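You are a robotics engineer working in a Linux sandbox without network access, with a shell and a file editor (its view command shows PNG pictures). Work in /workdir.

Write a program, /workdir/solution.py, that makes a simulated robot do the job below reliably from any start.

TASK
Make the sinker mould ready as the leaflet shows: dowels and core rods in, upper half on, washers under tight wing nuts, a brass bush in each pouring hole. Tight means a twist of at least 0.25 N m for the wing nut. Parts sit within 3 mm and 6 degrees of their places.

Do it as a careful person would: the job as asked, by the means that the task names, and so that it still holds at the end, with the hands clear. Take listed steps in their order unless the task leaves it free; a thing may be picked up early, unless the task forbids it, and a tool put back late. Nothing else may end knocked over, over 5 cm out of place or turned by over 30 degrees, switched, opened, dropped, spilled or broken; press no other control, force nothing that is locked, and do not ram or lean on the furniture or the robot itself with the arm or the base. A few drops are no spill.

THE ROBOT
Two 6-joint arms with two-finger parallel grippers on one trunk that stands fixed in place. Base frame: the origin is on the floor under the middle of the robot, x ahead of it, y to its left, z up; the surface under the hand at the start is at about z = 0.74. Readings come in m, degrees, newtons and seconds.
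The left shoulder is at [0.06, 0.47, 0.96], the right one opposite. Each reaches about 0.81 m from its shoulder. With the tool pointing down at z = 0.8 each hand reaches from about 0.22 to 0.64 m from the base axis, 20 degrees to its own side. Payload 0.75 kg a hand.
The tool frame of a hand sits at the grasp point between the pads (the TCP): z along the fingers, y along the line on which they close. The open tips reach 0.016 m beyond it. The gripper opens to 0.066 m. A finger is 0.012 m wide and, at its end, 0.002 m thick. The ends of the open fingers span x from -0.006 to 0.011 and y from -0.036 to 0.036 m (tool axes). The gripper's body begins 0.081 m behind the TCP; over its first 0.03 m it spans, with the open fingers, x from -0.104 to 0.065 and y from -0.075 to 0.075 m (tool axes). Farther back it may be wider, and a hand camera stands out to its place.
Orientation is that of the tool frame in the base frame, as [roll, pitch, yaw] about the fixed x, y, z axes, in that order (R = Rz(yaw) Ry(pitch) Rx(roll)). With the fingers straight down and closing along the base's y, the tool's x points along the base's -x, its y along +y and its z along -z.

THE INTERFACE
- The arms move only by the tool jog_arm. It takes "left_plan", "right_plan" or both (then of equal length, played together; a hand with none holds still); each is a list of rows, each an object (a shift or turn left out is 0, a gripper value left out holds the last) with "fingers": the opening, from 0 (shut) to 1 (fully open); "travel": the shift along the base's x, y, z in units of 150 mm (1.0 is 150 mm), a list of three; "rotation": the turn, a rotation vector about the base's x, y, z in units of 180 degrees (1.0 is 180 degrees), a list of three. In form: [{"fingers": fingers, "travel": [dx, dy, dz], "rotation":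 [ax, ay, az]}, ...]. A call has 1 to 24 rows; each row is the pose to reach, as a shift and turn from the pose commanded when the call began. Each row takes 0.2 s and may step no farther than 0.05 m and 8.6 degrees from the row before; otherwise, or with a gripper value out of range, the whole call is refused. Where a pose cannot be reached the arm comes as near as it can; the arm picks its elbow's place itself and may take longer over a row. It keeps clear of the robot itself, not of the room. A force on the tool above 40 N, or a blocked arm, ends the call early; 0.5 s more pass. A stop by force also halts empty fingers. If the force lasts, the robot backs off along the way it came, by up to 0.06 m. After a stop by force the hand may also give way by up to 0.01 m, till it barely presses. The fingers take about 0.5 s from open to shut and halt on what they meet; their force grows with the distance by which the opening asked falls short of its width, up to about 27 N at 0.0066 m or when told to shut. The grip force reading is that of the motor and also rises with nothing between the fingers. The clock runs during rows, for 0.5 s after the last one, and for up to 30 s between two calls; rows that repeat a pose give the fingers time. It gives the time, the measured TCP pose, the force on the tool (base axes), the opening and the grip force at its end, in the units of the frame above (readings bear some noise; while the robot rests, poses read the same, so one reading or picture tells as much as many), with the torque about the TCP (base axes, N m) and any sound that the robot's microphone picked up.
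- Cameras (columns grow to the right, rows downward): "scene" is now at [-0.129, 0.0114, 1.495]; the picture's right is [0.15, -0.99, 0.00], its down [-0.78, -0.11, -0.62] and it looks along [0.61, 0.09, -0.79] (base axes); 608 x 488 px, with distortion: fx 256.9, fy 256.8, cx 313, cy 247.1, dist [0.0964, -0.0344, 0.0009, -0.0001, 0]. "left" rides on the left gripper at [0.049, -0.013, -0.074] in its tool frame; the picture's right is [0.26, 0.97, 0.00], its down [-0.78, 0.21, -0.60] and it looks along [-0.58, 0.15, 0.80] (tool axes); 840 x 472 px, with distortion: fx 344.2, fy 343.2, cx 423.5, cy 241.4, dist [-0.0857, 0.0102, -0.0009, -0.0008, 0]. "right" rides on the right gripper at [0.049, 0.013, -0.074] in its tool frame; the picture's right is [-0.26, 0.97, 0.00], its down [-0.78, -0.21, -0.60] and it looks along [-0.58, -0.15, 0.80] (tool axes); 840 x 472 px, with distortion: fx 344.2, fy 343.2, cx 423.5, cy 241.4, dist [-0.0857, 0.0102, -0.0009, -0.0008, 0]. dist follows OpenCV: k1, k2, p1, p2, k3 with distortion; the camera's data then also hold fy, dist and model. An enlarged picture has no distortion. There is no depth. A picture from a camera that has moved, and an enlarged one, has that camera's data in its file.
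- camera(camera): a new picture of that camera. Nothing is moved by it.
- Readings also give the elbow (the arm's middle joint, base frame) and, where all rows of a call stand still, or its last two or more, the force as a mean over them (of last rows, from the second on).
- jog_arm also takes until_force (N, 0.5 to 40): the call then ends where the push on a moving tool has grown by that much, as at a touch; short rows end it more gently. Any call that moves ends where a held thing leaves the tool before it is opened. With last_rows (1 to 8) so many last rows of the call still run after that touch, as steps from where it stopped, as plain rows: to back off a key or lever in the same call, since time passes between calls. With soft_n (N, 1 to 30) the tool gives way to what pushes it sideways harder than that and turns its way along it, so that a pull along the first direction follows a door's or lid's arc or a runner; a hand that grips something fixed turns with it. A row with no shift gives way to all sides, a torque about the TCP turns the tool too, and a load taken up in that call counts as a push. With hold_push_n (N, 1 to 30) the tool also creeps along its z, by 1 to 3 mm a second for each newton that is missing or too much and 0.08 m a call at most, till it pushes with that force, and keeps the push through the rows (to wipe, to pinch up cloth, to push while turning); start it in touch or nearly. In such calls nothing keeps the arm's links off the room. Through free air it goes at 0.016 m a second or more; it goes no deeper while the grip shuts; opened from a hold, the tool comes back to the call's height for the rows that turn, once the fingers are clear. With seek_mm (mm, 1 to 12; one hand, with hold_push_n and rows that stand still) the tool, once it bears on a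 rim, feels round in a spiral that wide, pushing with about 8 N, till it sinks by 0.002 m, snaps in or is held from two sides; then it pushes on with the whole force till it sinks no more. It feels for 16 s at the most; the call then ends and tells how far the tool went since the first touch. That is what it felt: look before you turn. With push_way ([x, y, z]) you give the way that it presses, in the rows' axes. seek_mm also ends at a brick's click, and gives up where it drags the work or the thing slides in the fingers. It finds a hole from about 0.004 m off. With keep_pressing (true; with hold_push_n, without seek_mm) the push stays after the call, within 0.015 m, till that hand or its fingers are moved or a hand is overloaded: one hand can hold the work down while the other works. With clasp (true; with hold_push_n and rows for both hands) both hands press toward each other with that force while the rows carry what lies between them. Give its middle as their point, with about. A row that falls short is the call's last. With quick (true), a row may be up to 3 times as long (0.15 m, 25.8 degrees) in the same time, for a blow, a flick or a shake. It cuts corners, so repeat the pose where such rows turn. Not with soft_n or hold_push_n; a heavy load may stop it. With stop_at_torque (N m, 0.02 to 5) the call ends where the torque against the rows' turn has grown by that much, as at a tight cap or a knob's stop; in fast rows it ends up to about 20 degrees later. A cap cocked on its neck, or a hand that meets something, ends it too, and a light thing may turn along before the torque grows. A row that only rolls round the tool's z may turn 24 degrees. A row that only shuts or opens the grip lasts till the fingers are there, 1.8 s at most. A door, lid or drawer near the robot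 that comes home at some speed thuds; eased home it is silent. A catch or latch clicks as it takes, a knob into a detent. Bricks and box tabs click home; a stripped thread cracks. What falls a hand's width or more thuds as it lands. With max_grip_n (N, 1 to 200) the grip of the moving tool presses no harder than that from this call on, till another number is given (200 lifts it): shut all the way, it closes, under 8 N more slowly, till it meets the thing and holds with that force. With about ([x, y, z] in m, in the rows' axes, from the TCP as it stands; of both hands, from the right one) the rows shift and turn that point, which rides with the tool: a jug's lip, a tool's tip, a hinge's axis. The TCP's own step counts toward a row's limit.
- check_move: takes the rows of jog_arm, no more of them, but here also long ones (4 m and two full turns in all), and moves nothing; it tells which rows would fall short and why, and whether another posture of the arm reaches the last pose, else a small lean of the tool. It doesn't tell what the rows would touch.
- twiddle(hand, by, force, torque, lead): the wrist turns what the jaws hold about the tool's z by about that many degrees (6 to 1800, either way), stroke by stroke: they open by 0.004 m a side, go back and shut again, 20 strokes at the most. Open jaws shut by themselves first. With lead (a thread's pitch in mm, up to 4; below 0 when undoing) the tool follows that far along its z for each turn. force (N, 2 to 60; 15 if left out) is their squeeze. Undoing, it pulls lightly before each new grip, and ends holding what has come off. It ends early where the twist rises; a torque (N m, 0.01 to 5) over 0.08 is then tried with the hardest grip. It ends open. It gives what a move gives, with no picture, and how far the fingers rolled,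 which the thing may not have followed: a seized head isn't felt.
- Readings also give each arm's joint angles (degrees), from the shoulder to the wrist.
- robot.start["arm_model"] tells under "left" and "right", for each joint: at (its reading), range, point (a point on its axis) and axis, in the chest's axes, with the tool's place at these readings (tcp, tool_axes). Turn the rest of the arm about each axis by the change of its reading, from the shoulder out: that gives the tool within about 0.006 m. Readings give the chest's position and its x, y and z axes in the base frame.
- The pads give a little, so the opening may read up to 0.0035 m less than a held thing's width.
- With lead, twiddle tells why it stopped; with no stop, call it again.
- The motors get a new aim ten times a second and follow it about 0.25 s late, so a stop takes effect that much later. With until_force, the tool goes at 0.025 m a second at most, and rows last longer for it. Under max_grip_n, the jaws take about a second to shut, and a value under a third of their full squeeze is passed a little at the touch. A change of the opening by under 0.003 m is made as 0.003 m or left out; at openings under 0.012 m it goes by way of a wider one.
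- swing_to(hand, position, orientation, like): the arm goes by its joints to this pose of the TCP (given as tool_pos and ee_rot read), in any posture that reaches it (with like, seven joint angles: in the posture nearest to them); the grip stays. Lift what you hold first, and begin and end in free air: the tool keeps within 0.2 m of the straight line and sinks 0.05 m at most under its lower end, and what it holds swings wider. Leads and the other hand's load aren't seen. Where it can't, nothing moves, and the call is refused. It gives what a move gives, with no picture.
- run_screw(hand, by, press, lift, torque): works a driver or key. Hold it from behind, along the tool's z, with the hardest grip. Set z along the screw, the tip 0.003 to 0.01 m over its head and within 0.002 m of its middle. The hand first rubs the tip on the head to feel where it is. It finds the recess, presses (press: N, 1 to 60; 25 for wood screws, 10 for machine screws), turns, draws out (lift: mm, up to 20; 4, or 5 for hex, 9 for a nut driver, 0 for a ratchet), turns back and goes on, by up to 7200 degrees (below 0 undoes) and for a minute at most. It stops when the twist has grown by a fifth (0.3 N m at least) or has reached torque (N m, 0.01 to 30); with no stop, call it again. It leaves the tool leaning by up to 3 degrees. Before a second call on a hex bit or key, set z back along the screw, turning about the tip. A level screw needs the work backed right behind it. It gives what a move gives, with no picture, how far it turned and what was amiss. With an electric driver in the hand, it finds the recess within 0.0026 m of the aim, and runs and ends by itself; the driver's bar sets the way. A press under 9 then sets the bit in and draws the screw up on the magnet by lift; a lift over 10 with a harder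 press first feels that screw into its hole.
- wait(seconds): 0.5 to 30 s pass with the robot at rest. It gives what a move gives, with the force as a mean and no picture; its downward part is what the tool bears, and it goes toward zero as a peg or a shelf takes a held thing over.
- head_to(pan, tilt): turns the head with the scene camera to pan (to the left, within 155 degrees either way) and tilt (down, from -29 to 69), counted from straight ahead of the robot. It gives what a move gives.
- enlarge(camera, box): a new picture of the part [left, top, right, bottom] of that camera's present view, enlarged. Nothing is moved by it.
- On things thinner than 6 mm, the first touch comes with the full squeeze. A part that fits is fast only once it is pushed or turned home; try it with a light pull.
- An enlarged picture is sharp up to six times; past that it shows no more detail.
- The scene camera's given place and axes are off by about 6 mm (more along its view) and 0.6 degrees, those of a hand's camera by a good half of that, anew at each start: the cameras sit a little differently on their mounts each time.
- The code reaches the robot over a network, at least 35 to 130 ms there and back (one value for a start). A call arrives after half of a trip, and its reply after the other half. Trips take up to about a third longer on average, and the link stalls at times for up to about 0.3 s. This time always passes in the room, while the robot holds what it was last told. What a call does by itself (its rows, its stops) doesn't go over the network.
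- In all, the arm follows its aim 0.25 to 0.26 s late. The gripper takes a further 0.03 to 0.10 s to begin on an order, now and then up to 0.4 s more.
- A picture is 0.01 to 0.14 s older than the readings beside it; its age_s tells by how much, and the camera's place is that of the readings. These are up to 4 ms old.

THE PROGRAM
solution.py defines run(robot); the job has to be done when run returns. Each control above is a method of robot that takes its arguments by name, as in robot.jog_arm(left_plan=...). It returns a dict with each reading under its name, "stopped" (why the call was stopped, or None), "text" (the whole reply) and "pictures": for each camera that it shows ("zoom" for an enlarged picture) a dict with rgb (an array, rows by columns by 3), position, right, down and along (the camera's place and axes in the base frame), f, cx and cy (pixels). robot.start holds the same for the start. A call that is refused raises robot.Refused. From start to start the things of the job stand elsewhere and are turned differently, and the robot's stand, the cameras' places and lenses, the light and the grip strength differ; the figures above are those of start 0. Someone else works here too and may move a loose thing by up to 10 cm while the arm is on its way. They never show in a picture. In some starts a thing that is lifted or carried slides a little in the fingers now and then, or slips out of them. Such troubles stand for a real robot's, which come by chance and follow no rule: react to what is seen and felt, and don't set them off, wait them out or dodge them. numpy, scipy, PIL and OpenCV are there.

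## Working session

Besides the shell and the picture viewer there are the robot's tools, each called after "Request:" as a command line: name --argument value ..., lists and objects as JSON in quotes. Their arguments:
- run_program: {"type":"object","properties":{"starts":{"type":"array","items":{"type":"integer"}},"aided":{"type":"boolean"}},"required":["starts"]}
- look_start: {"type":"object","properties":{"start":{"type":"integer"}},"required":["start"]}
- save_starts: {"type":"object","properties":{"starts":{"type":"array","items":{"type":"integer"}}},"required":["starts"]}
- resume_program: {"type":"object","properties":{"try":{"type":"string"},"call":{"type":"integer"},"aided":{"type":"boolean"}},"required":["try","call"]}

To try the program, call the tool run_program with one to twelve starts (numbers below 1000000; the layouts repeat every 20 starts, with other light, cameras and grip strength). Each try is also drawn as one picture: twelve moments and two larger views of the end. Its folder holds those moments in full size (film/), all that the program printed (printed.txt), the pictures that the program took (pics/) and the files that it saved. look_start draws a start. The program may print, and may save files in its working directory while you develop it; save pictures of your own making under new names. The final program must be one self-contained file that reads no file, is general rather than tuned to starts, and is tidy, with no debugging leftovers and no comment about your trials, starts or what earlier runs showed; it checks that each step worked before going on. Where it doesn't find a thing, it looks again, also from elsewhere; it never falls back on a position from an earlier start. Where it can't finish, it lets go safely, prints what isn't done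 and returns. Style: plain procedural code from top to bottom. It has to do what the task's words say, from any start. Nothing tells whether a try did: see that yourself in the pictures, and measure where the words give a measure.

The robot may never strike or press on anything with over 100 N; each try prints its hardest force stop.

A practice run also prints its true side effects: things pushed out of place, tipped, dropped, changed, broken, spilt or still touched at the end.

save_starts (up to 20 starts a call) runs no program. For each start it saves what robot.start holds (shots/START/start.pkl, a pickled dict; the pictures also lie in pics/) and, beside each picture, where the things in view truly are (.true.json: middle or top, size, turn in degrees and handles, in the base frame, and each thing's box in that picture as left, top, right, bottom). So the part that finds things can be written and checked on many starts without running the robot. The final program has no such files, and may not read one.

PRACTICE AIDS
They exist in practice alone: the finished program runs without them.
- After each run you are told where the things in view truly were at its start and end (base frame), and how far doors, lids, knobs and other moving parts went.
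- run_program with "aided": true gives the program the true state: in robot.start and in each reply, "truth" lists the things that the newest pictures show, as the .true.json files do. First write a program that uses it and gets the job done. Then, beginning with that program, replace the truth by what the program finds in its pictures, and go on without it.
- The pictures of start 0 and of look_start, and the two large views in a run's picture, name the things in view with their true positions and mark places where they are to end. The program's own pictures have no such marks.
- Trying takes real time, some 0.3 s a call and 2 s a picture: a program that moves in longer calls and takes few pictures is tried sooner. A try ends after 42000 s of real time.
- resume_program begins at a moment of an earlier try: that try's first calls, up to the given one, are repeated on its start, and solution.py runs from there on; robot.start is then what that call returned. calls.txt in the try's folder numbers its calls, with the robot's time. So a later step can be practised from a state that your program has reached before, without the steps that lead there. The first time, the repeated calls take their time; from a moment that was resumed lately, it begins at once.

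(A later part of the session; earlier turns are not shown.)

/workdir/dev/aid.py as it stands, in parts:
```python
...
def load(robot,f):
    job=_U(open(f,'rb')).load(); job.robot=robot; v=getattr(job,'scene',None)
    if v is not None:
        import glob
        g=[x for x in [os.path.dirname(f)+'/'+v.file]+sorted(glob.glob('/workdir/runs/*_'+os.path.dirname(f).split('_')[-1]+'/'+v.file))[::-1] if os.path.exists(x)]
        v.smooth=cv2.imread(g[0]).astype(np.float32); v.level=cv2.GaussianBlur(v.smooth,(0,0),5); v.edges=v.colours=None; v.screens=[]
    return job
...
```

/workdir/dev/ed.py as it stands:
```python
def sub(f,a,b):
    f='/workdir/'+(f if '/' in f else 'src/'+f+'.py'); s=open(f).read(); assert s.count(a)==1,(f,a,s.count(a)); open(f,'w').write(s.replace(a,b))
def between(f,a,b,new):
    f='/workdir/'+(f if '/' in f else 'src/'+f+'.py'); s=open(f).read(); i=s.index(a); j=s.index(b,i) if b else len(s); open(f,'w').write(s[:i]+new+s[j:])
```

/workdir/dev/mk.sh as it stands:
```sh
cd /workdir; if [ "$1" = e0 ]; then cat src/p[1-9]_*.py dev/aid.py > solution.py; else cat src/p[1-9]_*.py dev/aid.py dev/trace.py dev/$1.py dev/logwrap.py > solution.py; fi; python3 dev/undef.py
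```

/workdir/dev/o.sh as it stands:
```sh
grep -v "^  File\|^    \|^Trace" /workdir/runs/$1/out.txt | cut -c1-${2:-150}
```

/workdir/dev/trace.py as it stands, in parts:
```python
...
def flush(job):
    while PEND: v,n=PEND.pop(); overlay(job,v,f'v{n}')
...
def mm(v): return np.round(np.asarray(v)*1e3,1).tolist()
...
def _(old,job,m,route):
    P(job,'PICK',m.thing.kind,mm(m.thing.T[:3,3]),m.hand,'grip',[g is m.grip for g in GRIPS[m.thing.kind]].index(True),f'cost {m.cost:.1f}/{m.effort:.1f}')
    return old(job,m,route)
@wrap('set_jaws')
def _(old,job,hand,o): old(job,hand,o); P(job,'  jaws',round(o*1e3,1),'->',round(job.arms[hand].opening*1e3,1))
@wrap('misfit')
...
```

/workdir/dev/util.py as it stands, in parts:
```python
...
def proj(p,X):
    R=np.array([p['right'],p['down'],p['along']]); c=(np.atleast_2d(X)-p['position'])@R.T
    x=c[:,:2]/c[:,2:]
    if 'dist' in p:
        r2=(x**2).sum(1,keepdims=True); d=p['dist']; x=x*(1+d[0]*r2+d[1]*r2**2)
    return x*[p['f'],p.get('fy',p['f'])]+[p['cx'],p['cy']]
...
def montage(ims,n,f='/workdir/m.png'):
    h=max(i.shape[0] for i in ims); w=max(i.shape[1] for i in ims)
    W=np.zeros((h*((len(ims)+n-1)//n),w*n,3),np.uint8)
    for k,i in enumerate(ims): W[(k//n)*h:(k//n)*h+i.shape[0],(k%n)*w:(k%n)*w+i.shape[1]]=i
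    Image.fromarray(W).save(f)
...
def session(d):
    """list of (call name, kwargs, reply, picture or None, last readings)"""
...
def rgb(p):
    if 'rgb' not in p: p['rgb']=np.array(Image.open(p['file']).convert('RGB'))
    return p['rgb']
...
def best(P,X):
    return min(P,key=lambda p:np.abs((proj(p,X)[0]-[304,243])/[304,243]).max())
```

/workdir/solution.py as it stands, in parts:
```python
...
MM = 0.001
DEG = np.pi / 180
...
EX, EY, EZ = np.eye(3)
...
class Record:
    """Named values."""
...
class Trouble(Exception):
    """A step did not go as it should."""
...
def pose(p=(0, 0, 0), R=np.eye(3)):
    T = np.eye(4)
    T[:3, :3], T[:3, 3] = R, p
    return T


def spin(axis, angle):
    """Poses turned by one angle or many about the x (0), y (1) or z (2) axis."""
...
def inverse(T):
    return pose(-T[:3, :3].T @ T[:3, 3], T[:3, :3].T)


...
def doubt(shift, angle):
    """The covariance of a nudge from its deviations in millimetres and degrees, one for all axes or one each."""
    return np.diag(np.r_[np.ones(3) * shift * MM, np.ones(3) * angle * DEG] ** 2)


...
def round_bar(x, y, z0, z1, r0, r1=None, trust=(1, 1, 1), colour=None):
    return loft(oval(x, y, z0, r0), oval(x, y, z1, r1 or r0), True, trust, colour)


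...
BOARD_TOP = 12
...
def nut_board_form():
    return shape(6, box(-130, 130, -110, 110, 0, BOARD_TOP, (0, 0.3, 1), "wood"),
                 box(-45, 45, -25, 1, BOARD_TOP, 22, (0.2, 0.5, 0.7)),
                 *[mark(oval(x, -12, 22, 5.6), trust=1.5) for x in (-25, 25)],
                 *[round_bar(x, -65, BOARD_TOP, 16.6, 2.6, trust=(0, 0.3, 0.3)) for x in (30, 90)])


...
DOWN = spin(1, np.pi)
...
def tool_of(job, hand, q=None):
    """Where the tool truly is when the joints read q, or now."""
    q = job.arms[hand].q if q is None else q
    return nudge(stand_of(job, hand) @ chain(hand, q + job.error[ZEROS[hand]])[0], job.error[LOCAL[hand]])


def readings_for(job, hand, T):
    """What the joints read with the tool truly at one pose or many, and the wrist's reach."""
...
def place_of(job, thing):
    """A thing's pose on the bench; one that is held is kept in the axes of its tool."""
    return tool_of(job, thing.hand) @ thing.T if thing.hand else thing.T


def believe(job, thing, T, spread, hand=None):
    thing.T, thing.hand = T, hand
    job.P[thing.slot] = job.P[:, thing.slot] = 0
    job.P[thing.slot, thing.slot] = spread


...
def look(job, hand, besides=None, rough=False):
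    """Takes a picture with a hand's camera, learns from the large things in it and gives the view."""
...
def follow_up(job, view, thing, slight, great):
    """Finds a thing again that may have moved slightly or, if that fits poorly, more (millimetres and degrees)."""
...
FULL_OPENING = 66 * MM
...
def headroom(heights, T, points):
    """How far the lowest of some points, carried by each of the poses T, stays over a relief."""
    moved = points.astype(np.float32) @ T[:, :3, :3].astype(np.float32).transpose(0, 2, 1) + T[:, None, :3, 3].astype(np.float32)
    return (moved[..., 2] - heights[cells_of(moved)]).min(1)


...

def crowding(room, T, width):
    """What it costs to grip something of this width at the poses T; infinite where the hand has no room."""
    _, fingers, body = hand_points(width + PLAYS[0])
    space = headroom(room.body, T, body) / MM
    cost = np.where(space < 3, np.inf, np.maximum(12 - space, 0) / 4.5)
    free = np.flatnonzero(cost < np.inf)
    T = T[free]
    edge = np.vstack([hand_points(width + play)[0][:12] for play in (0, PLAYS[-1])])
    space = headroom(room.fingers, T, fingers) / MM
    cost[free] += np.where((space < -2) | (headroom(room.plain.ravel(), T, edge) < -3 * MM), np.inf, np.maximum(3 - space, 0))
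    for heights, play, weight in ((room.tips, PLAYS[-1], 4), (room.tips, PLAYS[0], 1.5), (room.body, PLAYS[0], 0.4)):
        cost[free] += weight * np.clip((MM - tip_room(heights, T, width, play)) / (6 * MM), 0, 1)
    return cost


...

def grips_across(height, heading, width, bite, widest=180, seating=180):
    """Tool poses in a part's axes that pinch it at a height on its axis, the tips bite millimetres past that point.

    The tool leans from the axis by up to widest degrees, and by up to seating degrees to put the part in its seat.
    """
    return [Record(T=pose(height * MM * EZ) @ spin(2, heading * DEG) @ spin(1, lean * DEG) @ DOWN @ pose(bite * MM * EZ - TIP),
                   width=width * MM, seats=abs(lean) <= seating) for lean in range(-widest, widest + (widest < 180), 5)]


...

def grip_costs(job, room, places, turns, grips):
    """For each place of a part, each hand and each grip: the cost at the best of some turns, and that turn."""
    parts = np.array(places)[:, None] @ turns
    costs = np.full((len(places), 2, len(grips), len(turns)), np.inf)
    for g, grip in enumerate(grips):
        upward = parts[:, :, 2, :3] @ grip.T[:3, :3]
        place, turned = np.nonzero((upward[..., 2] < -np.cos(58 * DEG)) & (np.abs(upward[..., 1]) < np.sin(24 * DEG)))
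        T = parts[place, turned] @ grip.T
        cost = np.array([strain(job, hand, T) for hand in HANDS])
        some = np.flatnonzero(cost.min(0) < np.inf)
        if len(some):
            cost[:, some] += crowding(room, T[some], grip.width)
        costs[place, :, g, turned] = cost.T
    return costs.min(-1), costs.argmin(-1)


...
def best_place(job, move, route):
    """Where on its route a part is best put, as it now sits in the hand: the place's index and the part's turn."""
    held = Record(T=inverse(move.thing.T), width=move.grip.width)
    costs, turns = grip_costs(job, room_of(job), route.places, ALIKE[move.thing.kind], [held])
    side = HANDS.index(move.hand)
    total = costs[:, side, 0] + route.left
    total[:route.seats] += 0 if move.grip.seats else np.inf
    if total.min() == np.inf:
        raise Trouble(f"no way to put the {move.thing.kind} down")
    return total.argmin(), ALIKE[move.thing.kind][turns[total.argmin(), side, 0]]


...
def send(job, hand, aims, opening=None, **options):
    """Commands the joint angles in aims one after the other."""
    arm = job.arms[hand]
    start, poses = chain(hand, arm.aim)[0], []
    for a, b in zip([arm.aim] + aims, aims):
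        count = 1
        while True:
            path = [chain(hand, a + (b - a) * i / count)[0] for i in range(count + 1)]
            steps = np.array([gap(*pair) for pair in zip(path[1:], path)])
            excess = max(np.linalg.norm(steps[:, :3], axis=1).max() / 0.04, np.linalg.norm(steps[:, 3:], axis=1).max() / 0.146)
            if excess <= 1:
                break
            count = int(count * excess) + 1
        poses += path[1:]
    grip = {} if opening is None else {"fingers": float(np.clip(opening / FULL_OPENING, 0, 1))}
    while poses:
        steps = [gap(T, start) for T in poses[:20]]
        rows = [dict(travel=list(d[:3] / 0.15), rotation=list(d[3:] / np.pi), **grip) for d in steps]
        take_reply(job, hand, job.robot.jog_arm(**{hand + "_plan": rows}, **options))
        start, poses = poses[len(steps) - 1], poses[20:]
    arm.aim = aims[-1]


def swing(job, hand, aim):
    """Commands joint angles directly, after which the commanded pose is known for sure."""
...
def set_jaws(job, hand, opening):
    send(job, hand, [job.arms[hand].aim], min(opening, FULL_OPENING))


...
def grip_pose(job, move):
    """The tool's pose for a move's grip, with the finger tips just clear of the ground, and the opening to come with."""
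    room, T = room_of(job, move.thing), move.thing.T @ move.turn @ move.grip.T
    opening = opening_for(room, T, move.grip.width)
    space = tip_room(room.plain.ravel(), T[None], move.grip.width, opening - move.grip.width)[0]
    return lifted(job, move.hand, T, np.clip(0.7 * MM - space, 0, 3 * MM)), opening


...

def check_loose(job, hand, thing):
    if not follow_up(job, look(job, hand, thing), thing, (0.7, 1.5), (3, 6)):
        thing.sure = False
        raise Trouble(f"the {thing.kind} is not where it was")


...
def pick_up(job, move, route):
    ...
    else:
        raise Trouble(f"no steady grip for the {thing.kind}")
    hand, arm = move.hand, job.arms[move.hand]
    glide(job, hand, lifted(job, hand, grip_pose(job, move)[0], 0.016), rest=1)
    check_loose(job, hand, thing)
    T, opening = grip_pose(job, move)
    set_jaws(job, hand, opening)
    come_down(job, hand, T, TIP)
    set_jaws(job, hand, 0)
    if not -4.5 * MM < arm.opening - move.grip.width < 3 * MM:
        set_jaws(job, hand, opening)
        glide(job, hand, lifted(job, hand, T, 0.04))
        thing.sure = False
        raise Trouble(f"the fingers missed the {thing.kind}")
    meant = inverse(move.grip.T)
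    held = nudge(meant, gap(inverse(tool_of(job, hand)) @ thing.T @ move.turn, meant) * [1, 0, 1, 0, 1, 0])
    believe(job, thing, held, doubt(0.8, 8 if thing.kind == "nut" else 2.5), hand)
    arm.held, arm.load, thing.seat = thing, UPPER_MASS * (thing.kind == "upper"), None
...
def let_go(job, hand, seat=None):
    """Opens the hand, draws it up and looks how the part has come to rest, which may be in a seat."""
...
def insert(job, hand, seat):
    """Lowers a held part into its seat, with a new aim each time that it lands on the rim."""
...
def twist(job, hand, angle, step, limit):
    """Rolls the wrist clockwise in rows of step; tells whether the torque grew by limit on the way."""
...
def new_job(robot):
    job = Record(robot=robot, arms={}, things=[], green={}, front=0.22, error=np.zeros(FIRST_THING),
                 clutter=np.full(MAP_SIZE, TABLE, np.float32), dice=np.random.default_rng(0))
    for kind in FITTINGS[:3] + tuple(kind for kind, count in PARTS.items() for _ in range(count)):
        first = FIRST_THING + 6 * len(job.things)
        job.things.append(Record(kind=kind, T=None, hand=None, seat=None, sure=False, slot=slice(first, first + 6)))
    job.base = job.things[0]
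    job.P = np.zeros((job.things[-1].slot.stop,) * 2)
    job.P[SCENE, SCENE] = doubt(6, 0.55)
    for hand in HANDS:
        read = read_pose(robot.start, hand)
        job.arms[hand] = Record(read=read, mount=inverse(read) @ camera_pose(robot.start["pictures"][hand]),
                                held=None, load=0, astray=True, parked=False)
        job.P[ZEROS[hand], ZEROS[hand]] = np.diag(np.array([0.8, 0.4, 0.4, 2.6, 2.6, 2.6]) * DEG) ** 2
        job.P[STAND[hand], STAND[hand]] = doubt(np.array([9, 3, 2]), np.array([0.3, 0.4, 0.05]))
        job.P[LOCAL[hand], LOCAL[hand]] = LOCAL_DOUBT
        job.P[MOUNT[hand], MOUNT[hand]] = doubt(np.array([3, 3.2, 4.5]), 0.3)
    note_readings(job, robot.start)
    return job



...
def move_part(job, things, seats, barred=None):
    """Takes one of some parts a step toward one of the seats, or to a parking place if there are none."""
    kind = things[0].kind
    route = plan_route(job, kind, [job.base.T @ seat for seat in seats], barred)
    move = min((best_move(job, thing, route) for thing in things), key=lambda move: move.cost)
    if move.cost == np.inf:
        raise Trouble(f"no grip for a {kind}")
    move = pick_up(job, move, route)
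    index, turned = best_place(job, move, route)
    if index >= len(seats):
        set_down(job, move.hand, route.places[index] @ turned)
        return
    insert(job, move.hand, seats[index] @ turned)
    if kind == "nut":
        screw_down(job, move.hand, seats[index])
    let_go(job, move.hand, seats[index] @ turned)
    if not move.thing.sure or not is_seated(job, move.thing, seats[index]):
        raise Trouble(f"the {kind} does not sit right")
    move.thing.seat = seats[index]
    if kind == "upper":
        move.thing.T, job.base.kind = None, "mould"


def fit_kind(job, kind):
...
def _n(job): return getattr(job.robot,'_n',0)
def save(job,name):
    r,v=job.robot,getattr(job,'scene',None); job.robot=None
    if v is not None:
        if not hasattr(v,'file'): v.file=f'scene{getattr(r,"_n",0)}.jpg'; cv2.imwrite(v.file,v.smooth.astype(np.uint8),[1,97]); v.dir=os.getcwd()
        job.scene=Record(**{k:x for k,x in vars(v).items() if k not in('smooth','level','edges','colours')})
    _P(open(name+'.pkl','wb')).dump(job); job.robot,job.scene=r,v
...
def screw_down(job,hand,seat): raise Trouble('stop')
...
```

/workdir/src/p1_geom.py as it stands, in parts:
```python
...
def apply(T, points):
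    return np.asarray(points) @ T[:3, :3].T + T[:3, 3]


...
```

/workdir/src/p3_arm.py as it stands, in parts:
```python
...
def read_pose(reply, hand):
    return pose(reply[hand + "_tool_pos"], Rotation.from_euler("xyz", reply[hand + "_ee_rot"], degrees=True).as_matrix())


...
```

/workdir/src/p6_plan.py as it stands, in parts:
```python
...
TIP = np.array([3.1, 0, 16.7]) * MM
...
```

```bash
cd /workdir; bash dev/o.sh 021_start55 | grep -v "see base\|see mould"
```

```text
[ 0.51 -0.22  0.76]
[5] inspect upper True [505.7, -219.4, 760.5] err[4.7, 6.6, 0.5] tilt 0/0
[5] PICK upper [505.7, -219.4, 760.5] right grip 21 cost 1.0/0.2
[7]   see upper  0.82 w160 [0.1, 0.1, 0.1, -0.1, -0.1, 0.0] err[4.8, 6.7, 0.6] tilt 0/0
[9]   see upper  0.83 w112 [-0.2, 0.1, 0.0, -0.0, 0.1, 0.0] err[4.8, 6.7, 0.6] tilt 0/0
[10]   jaws 62.0 -> 61.7
[16]   jaws 0.0 -> 51.9
[18]   see upper held 0.82 w91 [0.8, 0.1, 0.1, -1.7, -0.4, 0.1] err[3.9, 6.4, 0.4] tilt 3/3
[18] INSERT [0.0, 18.0, 40.0]
[21]   see upper held 0.84 w91 [-0.0, 0.0, -0.1, -0.1, 0.1, 0.0] err[1.9, 3.7, 0.7] tilt 1/1
[27]   see upper held 0.84 w91 [-0.1, 0.0, -0.0, -0.1, 0.0, -0.0] err[1.9, 4.8, 0.8] tilt 1/1
[28]   misfit [[-0.6, 1.1, 31.8], [0.5, 1.5, 34.1]] F [ 6.2 10.4 -3.9]
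[31]   misfit [[-0.6, 1.7, 32.6], [-0.1, 1.9, 35.1]] F [ 6.5  9.2 -2.1]
[34]   misfit [[-0.8, 0.4, 29.3], [-0.0, 0.7, 31.8]] F [ 4.3  8.  -3.7]
[37]   misfit [[-0.7, -0.0, 27.4], [0.1, 0.3, 29.9]] F [ 6.1  8.8 -3.5]
[40]   misfit [[-0.1, 0.0, 29.1], [0.8, 0.4, 31.6]] F [ 6.2 10.6 -2.9]
[43]   misfit [[-0.6, -0.6, 29.7], [0.5, -0.2, 31.9]] F [ 7.1  9.9 -4.2]
[46]   misfit [[-0.3, 0.2, 30.2], [0.1, 0.3, 32.7]] F [ 5.6  9.5 -3.7]
[47]   misfit [[-0.6, -0.1, 26.3], [0.4, 0.3, 29.2]] F [ 6.1 10.2 -2.9]
[48]   misfit [[-0.4, -0.8, 22.3], [0.7, -0.4, 25.1]] F [ 5.8 10.3 -4.8]
[49]   misfit [[0.2, 0.3, 20.3], [1.2, 0.6, 24.2]] F [ 6.2  9.6 -3.8]
[50]   see upper held 0.84 w91 [-0.0, -0.0, 0.0, -0.1, -0.0, -0.0] err[1.5, 4.5, -0.2] tilt 1/1
[51]   misfit [[-0.3, -0.9, 19.1], [0.8, -0.5, 22.5]] F [ 6.2  9.6 -3.8]
[51]   misfit [[-0.3, -0.9, 19.1], [0.8, -0.5, 22.5]] F [ 6.2  9.6 -3.8]
[52]   misfit [[-0.4, 0.0, 17.8], [1.0, 0.5, 21.7]] F [ 5.1  9.2 -3.3]
[53]   misfit [[-0.9, -0.5, 9.1], [0.5, -0.1, 14.0]] F [ 6.1 10.9 -4.6]
[54]   misfit [[-0.2, 1.3, 8.8], [-0.2, 1.3, 11.3]] F [-11.6 -16.6  -3. ]
[55]   misfit [[-0.0, 0.9, 3.1], [0.9, 1.2, 6.3]] F [ 5.6  9.1 -3.9]
[56]   misfit [[-0.4, 0.5, -1.4], [0.7, 0.9, 2.1]] F [ 8.7 13.7 -0.7]
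[58]   jaws 62.9 -> 63.0
[60]   see upper  0.85 w134 [0.2, -0.1, 0.5, 0.1, -0.1, -0.1] err[1.3, 5.5, 0.5] tilt 0/0
[60] SEATED upper True [-0.4, -0.4, 0.5]
[60] PICK washer [370.5, -136.8, 761.7] right grip 7 cost 0.4/0.0
[62]   see washer  0.82 w83 [0.0, 0.1, 0.0, -0.5, 1.0, 0.1] err[3.5, 5.3, 0.8] tilt 3/0
[64]   see washer  0.83 w83 [-0.1, 0.1, -0.0, -0.7, 1.1, 0.1] err[3.4, 5.3, 0.8] tilt 2/0
[65]   jaws 31.8 -> 32.1
[70]   jaws 0.0 -> 20.7
[72]   see washer held 0.85 w64 [0.2, 0.1, 0.0, -0.5, 0.8, 0.0] err[3.2, 5.6, 0.6] tilt 1/0
[72] INSERT [-106.0, 18.0, 50.0]
[74]   see washer held 0.81 w64 [0.1, 0.0, -0.0, 0.0, 0.7, -0.0] err[2.9, 5.7, 0.5] tilt 1/1
[79]   see washer held 0.80 w63 [0.0, 0.0, -0.1, -0.1, -0.2, 0.0] err[2.3, 5.2, 0.3] tilt 1/0
[79]   misfit [[0.2, 0.5, 15.2]] F [4.3 6.6 0.4]
[82]   misfit [[-0.4, -0.4, 13.9]] F [6.1 6.5 0.4]
[85]   misfit [[0.0, -0.7, 15.4]] F [6.4 6.1 0. ]
[88]   misfit [[0.6, 0.3, 15.7]] F [4.8 6.2 0.7]
[91]   misfit [[0.5, 0.4, 15.1]] F [4.8 6.8 1.4]
[92]   misfit [[-0.3, 0.6, 10.5]] F [5.2 7.3 0.7]
[93]   misfit [[0.1, 0.2, 7.1]] F [6.5 6.6 0.1]
[93]   misfit [[0.1, 0.2, 7.1]] F [6.5 6.6 0.1]
[94]   jaws 31.7 -> 31.6
[96]   see washer  0.80 w79 [-0.1, 0.2, 0.6, 0.0, -0.1, -0.0] err[3.0, 5.9, 0.6] tilt 0/0
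[96] SEATED washer True [0.4, 0.1, 0.6]
[96] PICK washer [374.5, -197.1, 760.9] right grip 12 cost 4.0/0.5
[98]   see washer  0.85 w71 [-0.3, 0.2, 0.3, -0.2, -0.1, -0.1] err[4.3, 5.1, 0.2] tilt 4/0
[100]   see washer  0.85 w69 [-0.0, -0.1, 0.3, -0.6, -0.0, -0.2] err[4.2, 5.1, 0.5] tilt 4/0
[101]   jaws 31.8 -> 31.6
[107]   jaws 0.0 -> 20.7
[109]   see washer held 0.86 w53 [0.6, -0.1, 0.2, 0.4, 0.3, 0.2] err[4.7, 5.0, 0.4] tilt 4/1
[109] INSERT [106.0, 18.0, 50.0]
[112]   see washer held 0.84 w53 [0.1, 0.0, -0.1, 0.2, 0.3, 0.1] err[-0.0, 3.8, -0.3] tilt 1/4
[117]   see washer held 0.85 w53 [0.0, -0.0, -0.1, 0.1, 0.1, 0.1] err[-0.3, 3.7, 0.4] tilt 1/4
[117]   misfit [[-1.1, -1.1, 15.3]] F [ 4.1  9.7 -0.5]
[120]   misfit [[0.6, -0.5, 14.2]] F [ 3.9 12.  -0.3]
[123]   misfit [[-0.2, 0.8, 15.7]] F [ 3.9 10.6  0.1]
[126]   misfit [[0.2, -0.4, 12.6]] F [ 3.3 11.6 -0.3]
[127]   misfit [[0.1, 0.2, 11.4]] F [ 4.9 11.4  0.7]
[128]   misfit [[0.0, 0.1, 8.4]] F [ 5.8 13.8  0. ]
[128]   misfit [[0.0, 0.1, 8.4]] F [ 5.8 13.8  0. ]
[129]   jaws 31.6 -> 31.6
[131]   see washer  0.85 w57 [-0.0, 0.1, 0.7, -0.0, 0.0, 0.0] err[0.7, 4.1, 0.7] tilt 0/0
[131] SEATED washer True [0.3, -0.0, 0.7]
[131] PICK nut [379.9, -259.5, 761.1] right grip 42 cost 9.6/2.0
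[134]   see nut  0.77 w177 [-2.1, -1.3, -1.0, 2.1, -2.3, -1.8] err[4.7, 5.2, 0.0] tilt 89/90
[136]   see nut  0.74 w190 [0.3, 0.0, -0.5, 1.7, -2.1, -1.2] err[5.0, 5.1, -0.5] tilt 89/90
[137]   jaws 48.4 -> 48.6
[143]   jaws 0.0 -> 36.5
[144] TROUBLE the right arm stopped: stopped in row 4 (right hand): the held thing left the tool; the commanded pose is now the measured one
[148] inspect nut True [349.4, -250.9, 754.8] err[5.4, 5.1, -4.2] tilt 93/121
[148] PICK nut [448.9, -288.1, 760.7] right grip 40 cost 12.8/4.2
[150]   see nut  0.78 w166 [-0.2, 1.2, -0.1, -0.7, 0.5, -0.2] err[5.7, 6.2, 0.6] tilt 89/90
[152]   see nut  0.76 w187 [-0.1, -0.0, -0.3, -2.4, -0.7, -0.5] err[5.6, 6.2, 0.3] tilt 89/90
[153]   jaws 45.4 -> 44.9
[159]   jaws 0.0 -> 0.0
[160]   jaws 45.4 -> 45.8
[161] TROUBLE the fingers missed the nut
<run_path>.Trouble: the fingers missed the nut
```

```bash
cd /workdir/dev; python3 - <<'EOF'
from replay import *
L=pickle.load(open('/workdir/runs/021_start55/log.pkl','rb'))
for i in list(range(136,146))+list(range(152,162)):
    n,k,r=L[i]
    if 'right_opening' in r: print(i,n,(apply(read_pose(r,'right'),TIP)*1e3).round(1),r['right_ee_rot'],r['right_opening'],r['right_wrist_force'],[(t['centre'],t['tilt'],t['yaw'],t['foot_top_z']) for t in r.get('truth',[]) if 'nut' in t['name'] and 'board' not in t['name']])
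montage([cv2.imread(f'/workdir/runs/021_start55/v{i}.jpg')[...,::-1] for i in (134,136,150,152)],2)
EOF
```

```text
137 jog_arm [ 374.4 -263.7  775.6] [-172.4, -45.7, -63.9] 0.0486 [1.4, 2.3, 2.8] [([0.443, -0.293, 0.76], 90, 109.0, [0.749, 0.771]), ([0.373, -0.266, 0.76], 90, -147.0, [0.746, 0.773])]
138 swing_to [ 375.8 -262.9  773.8] [-168.0, -44.9, -68.6] 0.0486 [2.2, 3.8, -1.0] [([0.443, -0.293, 0.76], 90, 109.0, [0.749, 0.771]), ([0.373, -0.266, 0.76], 90, -147.0, [0.746, 0.773])]
139 swing_to [ 375.6 -262.1  769.1] [-168.0, -43.9, -67.8] 0.0486 [3.1, 5.9, -2.3] [([0.443, -0.293, 0.76], 90, 109.0, [0.749, 0.771]), ([0.373, -0.266, 0.76], 90, -147.0, [0.746, 0.773])]
140 swing_to [ 375.7 -262.2  766.1] [-167.9, -43.2, -67.4] 0.0486 [2.0, 5.8, -1.2] [([0.443, -0.293, 0.76], 90, 109.0, [0.749, 0.771]), ([0.373, -0.266, 0.76], 90, -147.0, [0.746, 0.773])]
141 swing_to [ 377.8 -262.3  762.6] [-168.2, -45.1, -68.0] 0.0486 [-4.0, -6.3, 3.8] [([0.443, -0.293, 0.76], 90, 109.0, [0.749, 0.771]), ([0.373, -0.266, 0.76], 90, -147.0, [0.746, 0.773])]
142 swing_to [ 377.8 -262.   762.2] [-168.2, -45.1, -67.9] 0.0484 [4.7, 7.3, 1.8] [([0.443, -0.293, 0.76], 90, 109.0, [0.749, 0.771]), ([0.373, -0.266, 0.76], 90, -147.0, [0.746, 0.773])]
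143 jog_arm [ 377.7 -261.9  761.7] [-168.2, -44.9, -67.6] 0.0365 [5.6, 8.0, 0.3] [([0.443, -0.293, 0.76], 90, 109.0, [0.749, 0.771]), ([0.374, -0.266, 0.76], 91, -148.0, [0.746, 0.773])]
144 jog_arm [ 375.9 -263.   777.5] [-168.3, -44.9, -67.7] 0.0099 [-0.7, 0.2, -0.7] [([0.443, -0.293, 0.76], 90, 109.0, [0.749, 0.771]), ([0.364, -0.275, 0.77], 64, -140.0, [0.75, 0.79])]
145 jog_arm [ 369.7 -265.4  874. ] [-166.7, -44.4, -68.6] 0.0099 [-0.4, -1.0, -6.2] [([0.443, -0.293, 0.76], 90, 109.0, [0.749, 0.771]), ([0.359, -0.277, 0.866], 65, -139.0, [0.846, 0.886])]
153 jog_arm [ 449.4 -295.3  777.4] [172.7, -34.4, -157.5] 0.0449 [-9.2, -3.4, 2.8] [([0.443, -0.293, 0.76], 90, 109.0, [0.749, 0.771]), ([0.344, -0.256, 0.759], 121, -94.0, [0.747, 0.771])]
154 swing_to [ 447.8 -294.9  771.5] [175.4, -34.3, -159.7] 0.0449 [10.1, 4.8, -1.3] [([0.443, -0.293, 0.76], 90, 109.0, [0.749, 0.771]), ([0.344, -0.256, 0.759], 121, -94.0, [0.747, 0.771])]
155 swing_to [ 447.3 -294.7  768.2] [175.6, -33.9, -159.8] 0.0449 [6.2, 2.8, -0.3] [([0.443, -0.293, 0.76], 90, 109.0, [0.749, 0.771]), ([0.344, -0.256, 0.759], 121, -94.0, [0.747, 0.771])]
156 swing_to [ 446.8 -294.   764. ] [175.6, -33.4, -159.5] 0.0449 [9.5, 3.0, -1.2] [([0.443, -0.293, 0.76], 90, 109.0, [0.749, 0.771]), ([0.344, -0.256, 0.759], 121, -94.0, [0.747, 0.771])]
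157 swing_to [ 449.1 -292.9  762.6] [175.4, -34.7, -159.4] 0.0449 [-13.6, -5.0, 2.0] [([0.443, -0.293, 0.76], 90, 109.0, [0.749, 0.771]), ([0.344, -0.256, 0.759], 121, -94.0, [0.747, 0.771])]
158 swing_to [ 447.6 -293.3  760.2] [175.5, -34.7, -159.4] 0.0449 [6.2, 1.7, -0.2] [([0.443, -0.293, 0.76], 90, 109.0, [0.749, 0.771]), ([0.344, -0.256, 0.759], 121, -94.0, [0.747, 0.771])]
159 jog_arm [ 447.2 -293.5  759.7] [175.8, -34.7, -159.6] 0.0 [9.2, 2.3, -1.1] [([0.348, -0.368, 0.749], 83, 91.0, [0.733, 0.765]), ([0.34, -0.245, 0.759], 121, -95.0, [0.747, 0.771])]
160 jog_arm [ 447.7 -293.4  759.2] [175.8, -34.6, -159.6] 0.0458 [-1.0, 0.3, -0.7] [([0.348, -0.368, 0.749], 83, 91.0, [0.733, 0.765]), ([0.34, -0.245, 0.759], 121, -95.0, [0.747, 0.771])]
161 jog_arm [ 449.6 -297.2  800.7] [175.9, -35.0, -159.8] 0.0458 [1.2, 1.2, -4.7] [([0.348, -0.368, 0.749], 83, 91.0, [0.733, 0.765]), ([0.34, -0.245, 0.759], 121, -95.0, [0.747, 0.771])]
```

View /workdir/m.png

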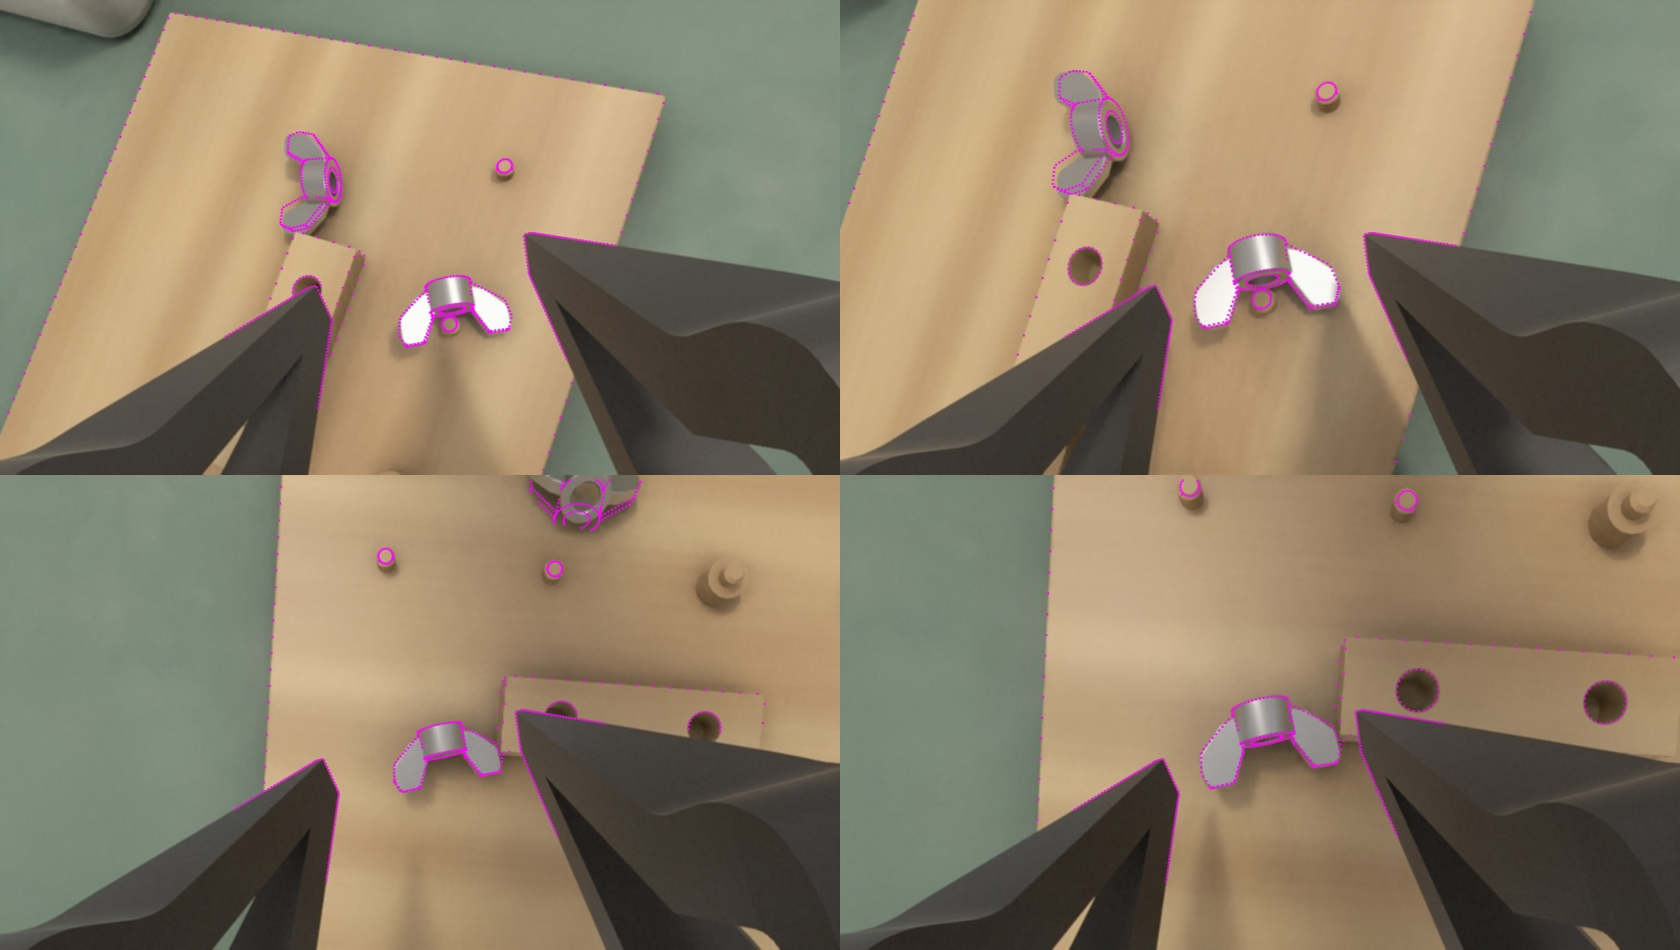

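```bash
cd /workdir/dev; python3 - <<'EOF'
from replay import *
from util import rect
ims=[]
for n in (15,0,9,3,10,11):
    P,L=session(f'/workdir/data/s{n}')
    old=pickle.load(open(f'/workdir/data/s{n}/job.pkl','rb')); b=[t for t in old.things if t.kind=='nut board'][0]
    c=apply(b.T,[-.04,-.06,.012])
    from util import best,proj
    p=best([p for p in P if p['cam']=='scene' and p['zoom']],c)
    u,v=proj(p,c)[0].astype(int); im=cv2.copyMakeBorder(rgb(p),150,150,150,150,0)[v:v+300,u:u+300]
    ims.append(cv2.resize(im,None,fx=1.6,fy=1.6))
montage(ims,3)
EOF
ls /workdir/runs/021_start55/pics | tail -8
```

```text
483_zoom.json
483_zoom.png
496_zoom.json
496_zoom.png
498_zoom.json
498_zoom.png
500_zoom.json
500_zoom.png
```

View /workdir/m.png

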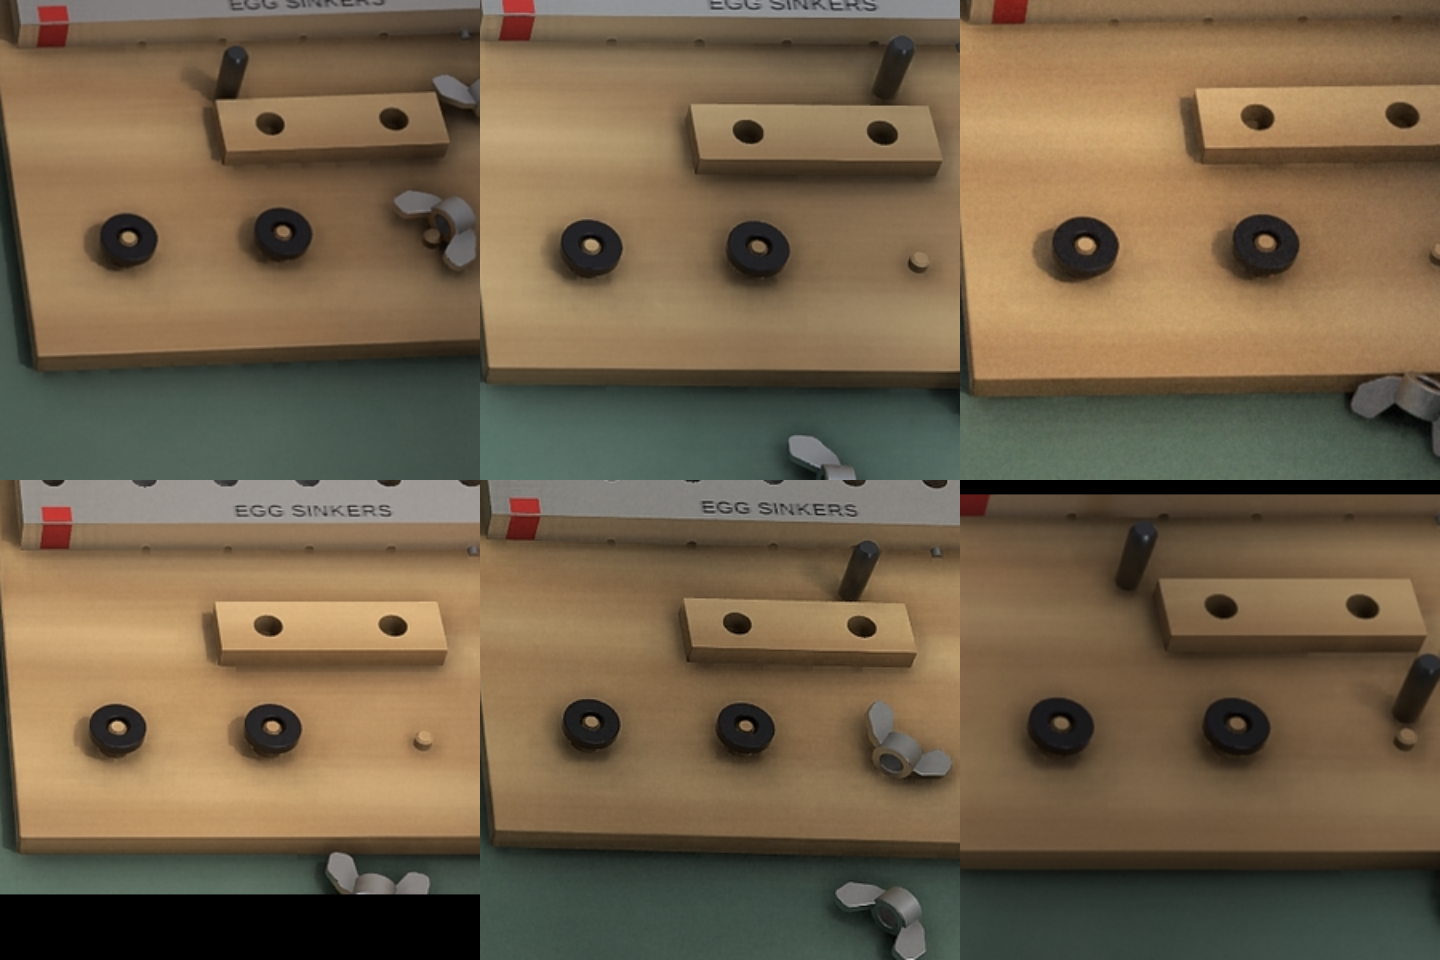

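```bash
cd /workdir; tail -2 runs/021_start55/calls.txt; python3 - <<'EOF'
import sys; sys.path.insert(0,'/workdir/dev')
from ed import *
sub('p2_forms','''for x in (30, 90)])''','''for x in (30, 90)],
                 *[round_bar(x, -65, BOARD_TOP, top, r, trust=(0, 0, 0)) for x in (-30, -90) for top, r in ((19, 7), (23, 2.6))])''')
between('p6_plan','def grips_across(','def grip_costs(','''def make_grip(T, width, bite, seats=False, gentle=False):
    """A pinch of the origin of T, with the tips bite millimetres past it.

    A gentle grip is one on two points: it shuts only a little way and leaves no leeway for holding it higher.
    """
    return Record(T=T @ DOWN @ pose(bite * MM * EZ - TIP), width=width * MM, seats=seats,
                  shut=(width - 3) * MM * gentle, leeway=(0.3 if gentle else 3) * MM)


def grips_across(height, heading, width, bite, widest=180, seating=180, gentle=False):
    """Grips at a height on a part's axis, leaning from it by up to widest degrees, to seat it by up to seating."""
    return [make_grip(pose(height * MM * EZ) @ spin(2, heading * DEG) @ spin(1, lean * DEG), width, bite,
                      abs(lean) <= seating, gentle) for lean in range(-widest, widest + (widest < 180), 5)]


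def grips_along(height, width, bite, headings=(0,)):
    """Grips of a part by its ends, which serve to get it out of a corner."""
    return [make_grip(pose(height * MM * EZ) @ spin(2, heading * DEG) @ spin(0, side * DEG), width, bite)
            for heading in headings for side in (-90, 90)]


HUB_GRIP = make_grip(pose(np.array([-1.6, 0, -5.3]) * MM), 15.3, 1.5, seats=True)
GRIPS = {"dowel": grips_across(9, 0, 9.7, 1.5) + grips_along(0, 30, 2.5),
         "rod": grips_across(-27, 0, 12.2, 2.5) + grips_across(-4, 0, 3.6, 2, seating=-1)[::2],
         "bush": grips_across(4, 0, 21.6, 2.5) + grips_along(0, 22.2, 3),
         "washer": grips_across(0, 0, 21.8, 0.7, 35),
         "upper": grips_across(2.5, 0, 52, 1.5, 30) + grips_across(2.5, 180, 52, 1.5, 30),
         "nut": ([HUB_GRIP] + grips_across(-5.3, 0, 15.3, 1.5, 35, seating=-1)
                 + grips_across(4.8, 90, 38.4, 4.5, seating=-1, gentle=True)
                 + grips_along(-5.3, 9.4, 4, range(-30, 31, 10)))}
# The turns about its axis that leave a part as it was.
ALIKE = {kind: spin(2, np.arange(0, 360, step) * DEG)
         for kind, step in dict(dowel=10, bush=10, washer=10, rod=90, nut=180, upper=360).items()}
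# A rod that lies rolled a little may be pinched askew.
ASKEW = dict(ALIKE, rod=(ALIKE["rod"][:, None] @ spin(2, np.array([0, -10, 10, -20, 20]) * DEG)).reshape(-1, 4, 4))


''')
sub('p6_plan','def crowding(room, T, width):','def crowding(room, T, width, leeway=3 * MM):')
sub('p6_plan','headroom(room.plain.ravel(), T, edge) < -3 * MM)','headroom(room.plain.ravel(), T, edge) < -leeway)')
sub('p6_plan','crowding(room, T[some], grip.width)','crowding(room, T[some], grip.width, grip.leeway)')
sub('p6_plan','held = Record(T=inverse(move.thing.T), width=move.grip.width)','held = Record(T=inverse(move.thing.T), width=move.grip.width, leeway=3 * MM)')
sub('p8_handle','np.clip(0.7 * MM - space, 0, 3 * MM)','np.clip(0.7 * MM - space, 0, move.grip.leeway)')
sub('p8_handle','''    set_jaws(job, hand, 0)
    if not -4.5 * MM < arm.opening - move.grip.width < 3 * MM:''','''    set_jaws(job, hand, move.grip.shut)
    if not (is_gripping(arm) and -4.5 * MM < arm.opening - move.grip.width < 3 * MM):''')
sub('p8_handle','def check_loose(','''def is_gripping(arm):
    return arm.opening > arm.asked + 0.7 * MM


def check_loose(''')
sub('p7_move','''    grip = {} if opening is None else {"fingers": float(np.clip(opening / FULL_OPENING, 0, 1))}
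''','''    grip = {}
    if opening is not None:
        arm.asked = min(opening, FULL_OPENING)
        grip["fingers"] = arm.asked / FULL_OPENING
''')
sub('p7_move','send(job, hand, [job.arms[hand].aim], min(opening, FULL_OPENING))','send(job, hand, [job.arms[hand].aim], opening)')
sub('p9_job','held=None, load=0,','held=None, load=0, asked=FULL_OPENING,')
sub('p9_job','''    insert(job, move.hand, seats[index] @ turned)
    if kind == "nut":
        screw_down(job, move.hand, seats[index])
    let_go(job, move.hand, seats[index] @ turned)
''','''    if kind == "nut":
        screw_on(job, move.hand, seats[index])
    else:
        insert(job, move.hand, seats[index] @ turned)
        let_go(job, move.hand, seats[index] @ turned)
''')
sub('dev/trace.py',"'->',round(job.arms[hand].opening*1e3,1))","'->',round(job.arms[hand].opening*1e3,1),'N',job.robot._log[-1][2][hand+'_finger_force'])")
sub('dev/trace.py',"m.hand,'grip'","'up',m.thing.T[2,:3].round(2).tolist(),m.hand,'grip'")
EOF
cat > dev/e8.py <<'EOF'
def tn(job,hand,seat):
    r=[e[2] for e in job.robot._log if 'left_tool_pos' in e[2]][-1]; arm=job.arms[hand]; g=(job.base.T@seat)[:3,3]
    t=sorted([t for t in r.get('truth',[]) if t['name']=='wing nut'],key=lambda t:np.linalg.norm(t['centre']-g))[:1]
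    P(job,'  q6 %.1f lag %.2f'%(arm.q[5]/DEG,(arm.aim[5]-arm.q[5])/DEG),'M',r[hand+'_moment'],'F',arm.force,'o',r[hand+'_opening'],'tip',mm(apply(inverse(job.base.T@seat)@tool_of(job,hand),TIP*[.48,0,1])),[(x['centre'],x['yaw'],x['tilt']) for x in t],r['stopped'])
def screw_on(job,hand,seat):
    arm=job.arms[hand]; nut=arm.held
    q=readings_for(job,hand,job.base.T@seat@inverse(nut.T))[0]
    insert(job,hand,seat@spin(2,q[5]+160*DEG)); tn(job,hand,seat)
    for k in range(5): twist(job,hand,64*DEG,8*DEG,.3); tn(job,hand,seat)
    flush(job); save(job,f'c{_n(job)}')
    believe(job,nut,place_of(job,nut),doubt(1,2)); arm.held=None
    for k in range(3):
        set_jaws(job,hand,.056); swing(job,hand,arm.aim-np.pi*np.eye(6)[5]); tn(job,hand,seat)
        follow_up(job,look(job,hand),nut,(1,5),(3,15)); P(job,'nut',mm(apply(inverse(job.base.T@seat),nut.T[:3,3])))
        set_jaws(job,hand,0); tn(job,hand,seat); twist(job,hand,np.pi,8*DEG,.3); tn(job,hand,seat); nut.T=nut.T@spin(2,np.pi)
    raise Trouble('enough')
def run(robot):
    job=load(robot,'/workdir/runs/021_start55/c131.pkl')
    for a in job.arms.values(): a.asked=a.opening
    try: fit_kind(job,'nut')
    finally: flush(job); save(job,f'c{_n(job)}')
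EOF
bash dev/mk.sh e8; python3 -c "
import solution as S; print(S.inverse(S.HUB_GRIP.T)[:3,3])"
```

```text
460 652.4 s jog_arm
461 654.2 s jog_arm
[0.   0.   0.01]
```

Request:
resume_program --try "021_start55" --call 431 --aided true

```text
start 55: the program ran to its end; ended at 636 s after 16 calls; force stops 0; side effects: mould nut is still touched; picture: runs/022_start55/film.png
truly, at the start (base frame, m): sinker mould base middle [0.398, 0.07, 0.77], turned 95.0 degrees; core rod middle [0.366, 0.441, 0.758], turned -163.0 degrees; brass sprue bush middle [0.462, 0.439, 0.763], turned 139.0 degrees; core rod middle [0.477, 0.533, 0.751], turned -5.0 degrees; brass sprue bush middle [0.573, 0.482, 0.751], turned 88.0 degrees; core rod middle [0.389, 0.37, 0.758], turned -91.0 degrees; brass sprue bush middle [0.499, 0.369, 0.765], turned -91.0 degrees; core rod middle [0.388, 0.324, 0.758], turned -91.0 degrees; brass sprue bush middle [0.412, 0.416, 0.763], turned -3.0 degrees; core rod middle [0.388, 0.278, 0.758], turned -91.0 degrees; brass sprue bush middle [0.411, 0.453, 0.763], turned -179.0 degrees; upper mould half middle [0.501, -0.226, 0.76], turned -87.0 degrees; steel dowel middle [0.347, -0.311, 0.767], turned -63.0 degrees; thick washer middle [0.367, -0.142, 0.761], turned -87.0 degrees; steel dowel middle [0.444, -0.19, 0.767], turned 66.0 degrees; thick washer middle [0.37, -0.202, 0.761], turned -87.0 degrees
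truly, at the end (base frame, m): sinker mould base middle [0.362, 0.048, 0.77], turned 111.0 degrees; core rod middle [0.383, -0.017, 0.772], turned 110.0 degrees; brass sprue bush middle [0.462, 0.439, 0.763], turned 139.0 degrees; core rod middle [0.335, 0.11, 0.772], turned 110.0 degrees; brass sprue bush middle [0.573, 0.482, 0.751], turned 88.0 degrees; core rod middle [0.347, 0.078, 0.772], turned 110.0 degrees; brass sprue bush middle [0.499, 0.369, 0.765], turned -91.0 degrees; core rod middle [0.371, 0.015, 0.772], turned 110.0 degrees; brass sprue bush middle [0.412, 0.416, 0.763], turned -3.0 degrees; core rod middle [0.359, 0.046, 0.772], turned 110.0 degrees; brass sprue bush middle [0.411, 0.453, 0.763], turned -179.0 degrees; upper mould half middle [0.346, 0.041, 0.78], turned 110.0 degrees; steel dowel middle [0.363, -0.047, 0.772], turned 47.0 degrees; thick washer middle [0.382, -0.058, 0.79], turned -88.0 degrees; steel dowel middle [0.3, 0.12, 0.772], turned 167.0 degrees; thick washer middle [0.308, 0.141, 0.79], turned 142.0 degrees
```

```bash
cd /workdir; bash dev/o.sh 022_start55 200 | grep -v "see base\|see mould"
```

```text
[0] PICK nut [379.9, -259.5, 761.1] up [-0.02, 1.0, 0.0] right grip 43 cost 9.6/2.0
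[3]   see nut  0.77 w177 [-2.1, -1.4, -1.0, 1.6, -2.1, -2.0] err[4.7, 5.1, 0.1] tilt 90/90
[5]   see nut  0.72 w183 [0.2, -0.0, -0.5, 2.9, -4.2, -0.6] err[4.9, 5.0, -0.5] tilt 89/90
[6]   jaws 48.4 -> 48.6 N 0.0
[13]   jaws 35.4 -> 37.5 N 9.3
[15]   see nut held 0.76 w178 [1.3, 0.7, 0.6, -6.2, 1.1, 4.2] err[3.9, 5.4, -0.2] tilt 91/92
[15] SET DOWN [270.0, 60.0, 750.0] [0. 0. 1.]
<run_path>.Trouble: the right arm stopped: out of reach
```

```bash
cd /workdir/dev; python3 - <<'EOF'
from replay import *
L=pickle.load(open('/workdir/runs/022_start55/log.pkl','rb'))
n,k,r=L[16]; print(len(k['right_plan'])); print(r['text'][-700:]); print(r['right_joint angles'])
job=load(None,'/workdir/runs/022_start55/c16.pkl'); print(job.front)
print([(t['centre'],t['tilt'],t['yaw'],t['foot_top_z'],t['size']) for t in L[13][2]['truth'] if t['name']=='wing nut'])
montage([cv2.imread(f'/workdir/runs/022_start55/v{i}.jpg')[...,::-1] for i in (5,15)],2)
EOF
```

```text
20
121.9, 0.3, 91.2, 0.0]
left_elbow: [-0.0539, 0.4699, 1.244]
right_tool_pos: [0.2588, 0.0643, 0.8317]
right_ee_rot: [-169.2, 48.9, -145.1]
right_wrist_force: [0.0, 2.1, 2.8]
right_moment: [-0.13, -0.05, -0.22]
right_opening: 0.0377
right_finger_force: 10.0
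right_joint angles: [83.3, 42.1, 0.0, 85.2, -65.9, 47.9, 98.4]
right_elbow: [0.0877, -0.2262, 1.143]
right hand out of reach, approached as far as the arm can: row 19 (row 19: the arm would meet the robot's body; short by 0.031 m and 0.0 degrees)
right joints allow a turn about the tool's z of: [50.0, -30.0]
chest position: [-0.0001, 0.0002, 0.9601]
chest axes: [[1.0, 0.0, 0.0], [0.0, 1.0, 0.0], [0.0, 0.0, 1.0]]
head pan, tilt: [-0.1, 51.9]
[83.3, 42.1, 0.0, 85.2, -65.9, 47.9, 98.4]
0.24400000000000002
[([0.443, -0.293, 0.76], 90, 109.0, [0.749, 0.771], [0.038, 0.016, 0.02]), ([0.377, -0.264, 0.76], 90, -156.0, [0.75, 0.77], [0.038, 0.016, 0.02])]
```

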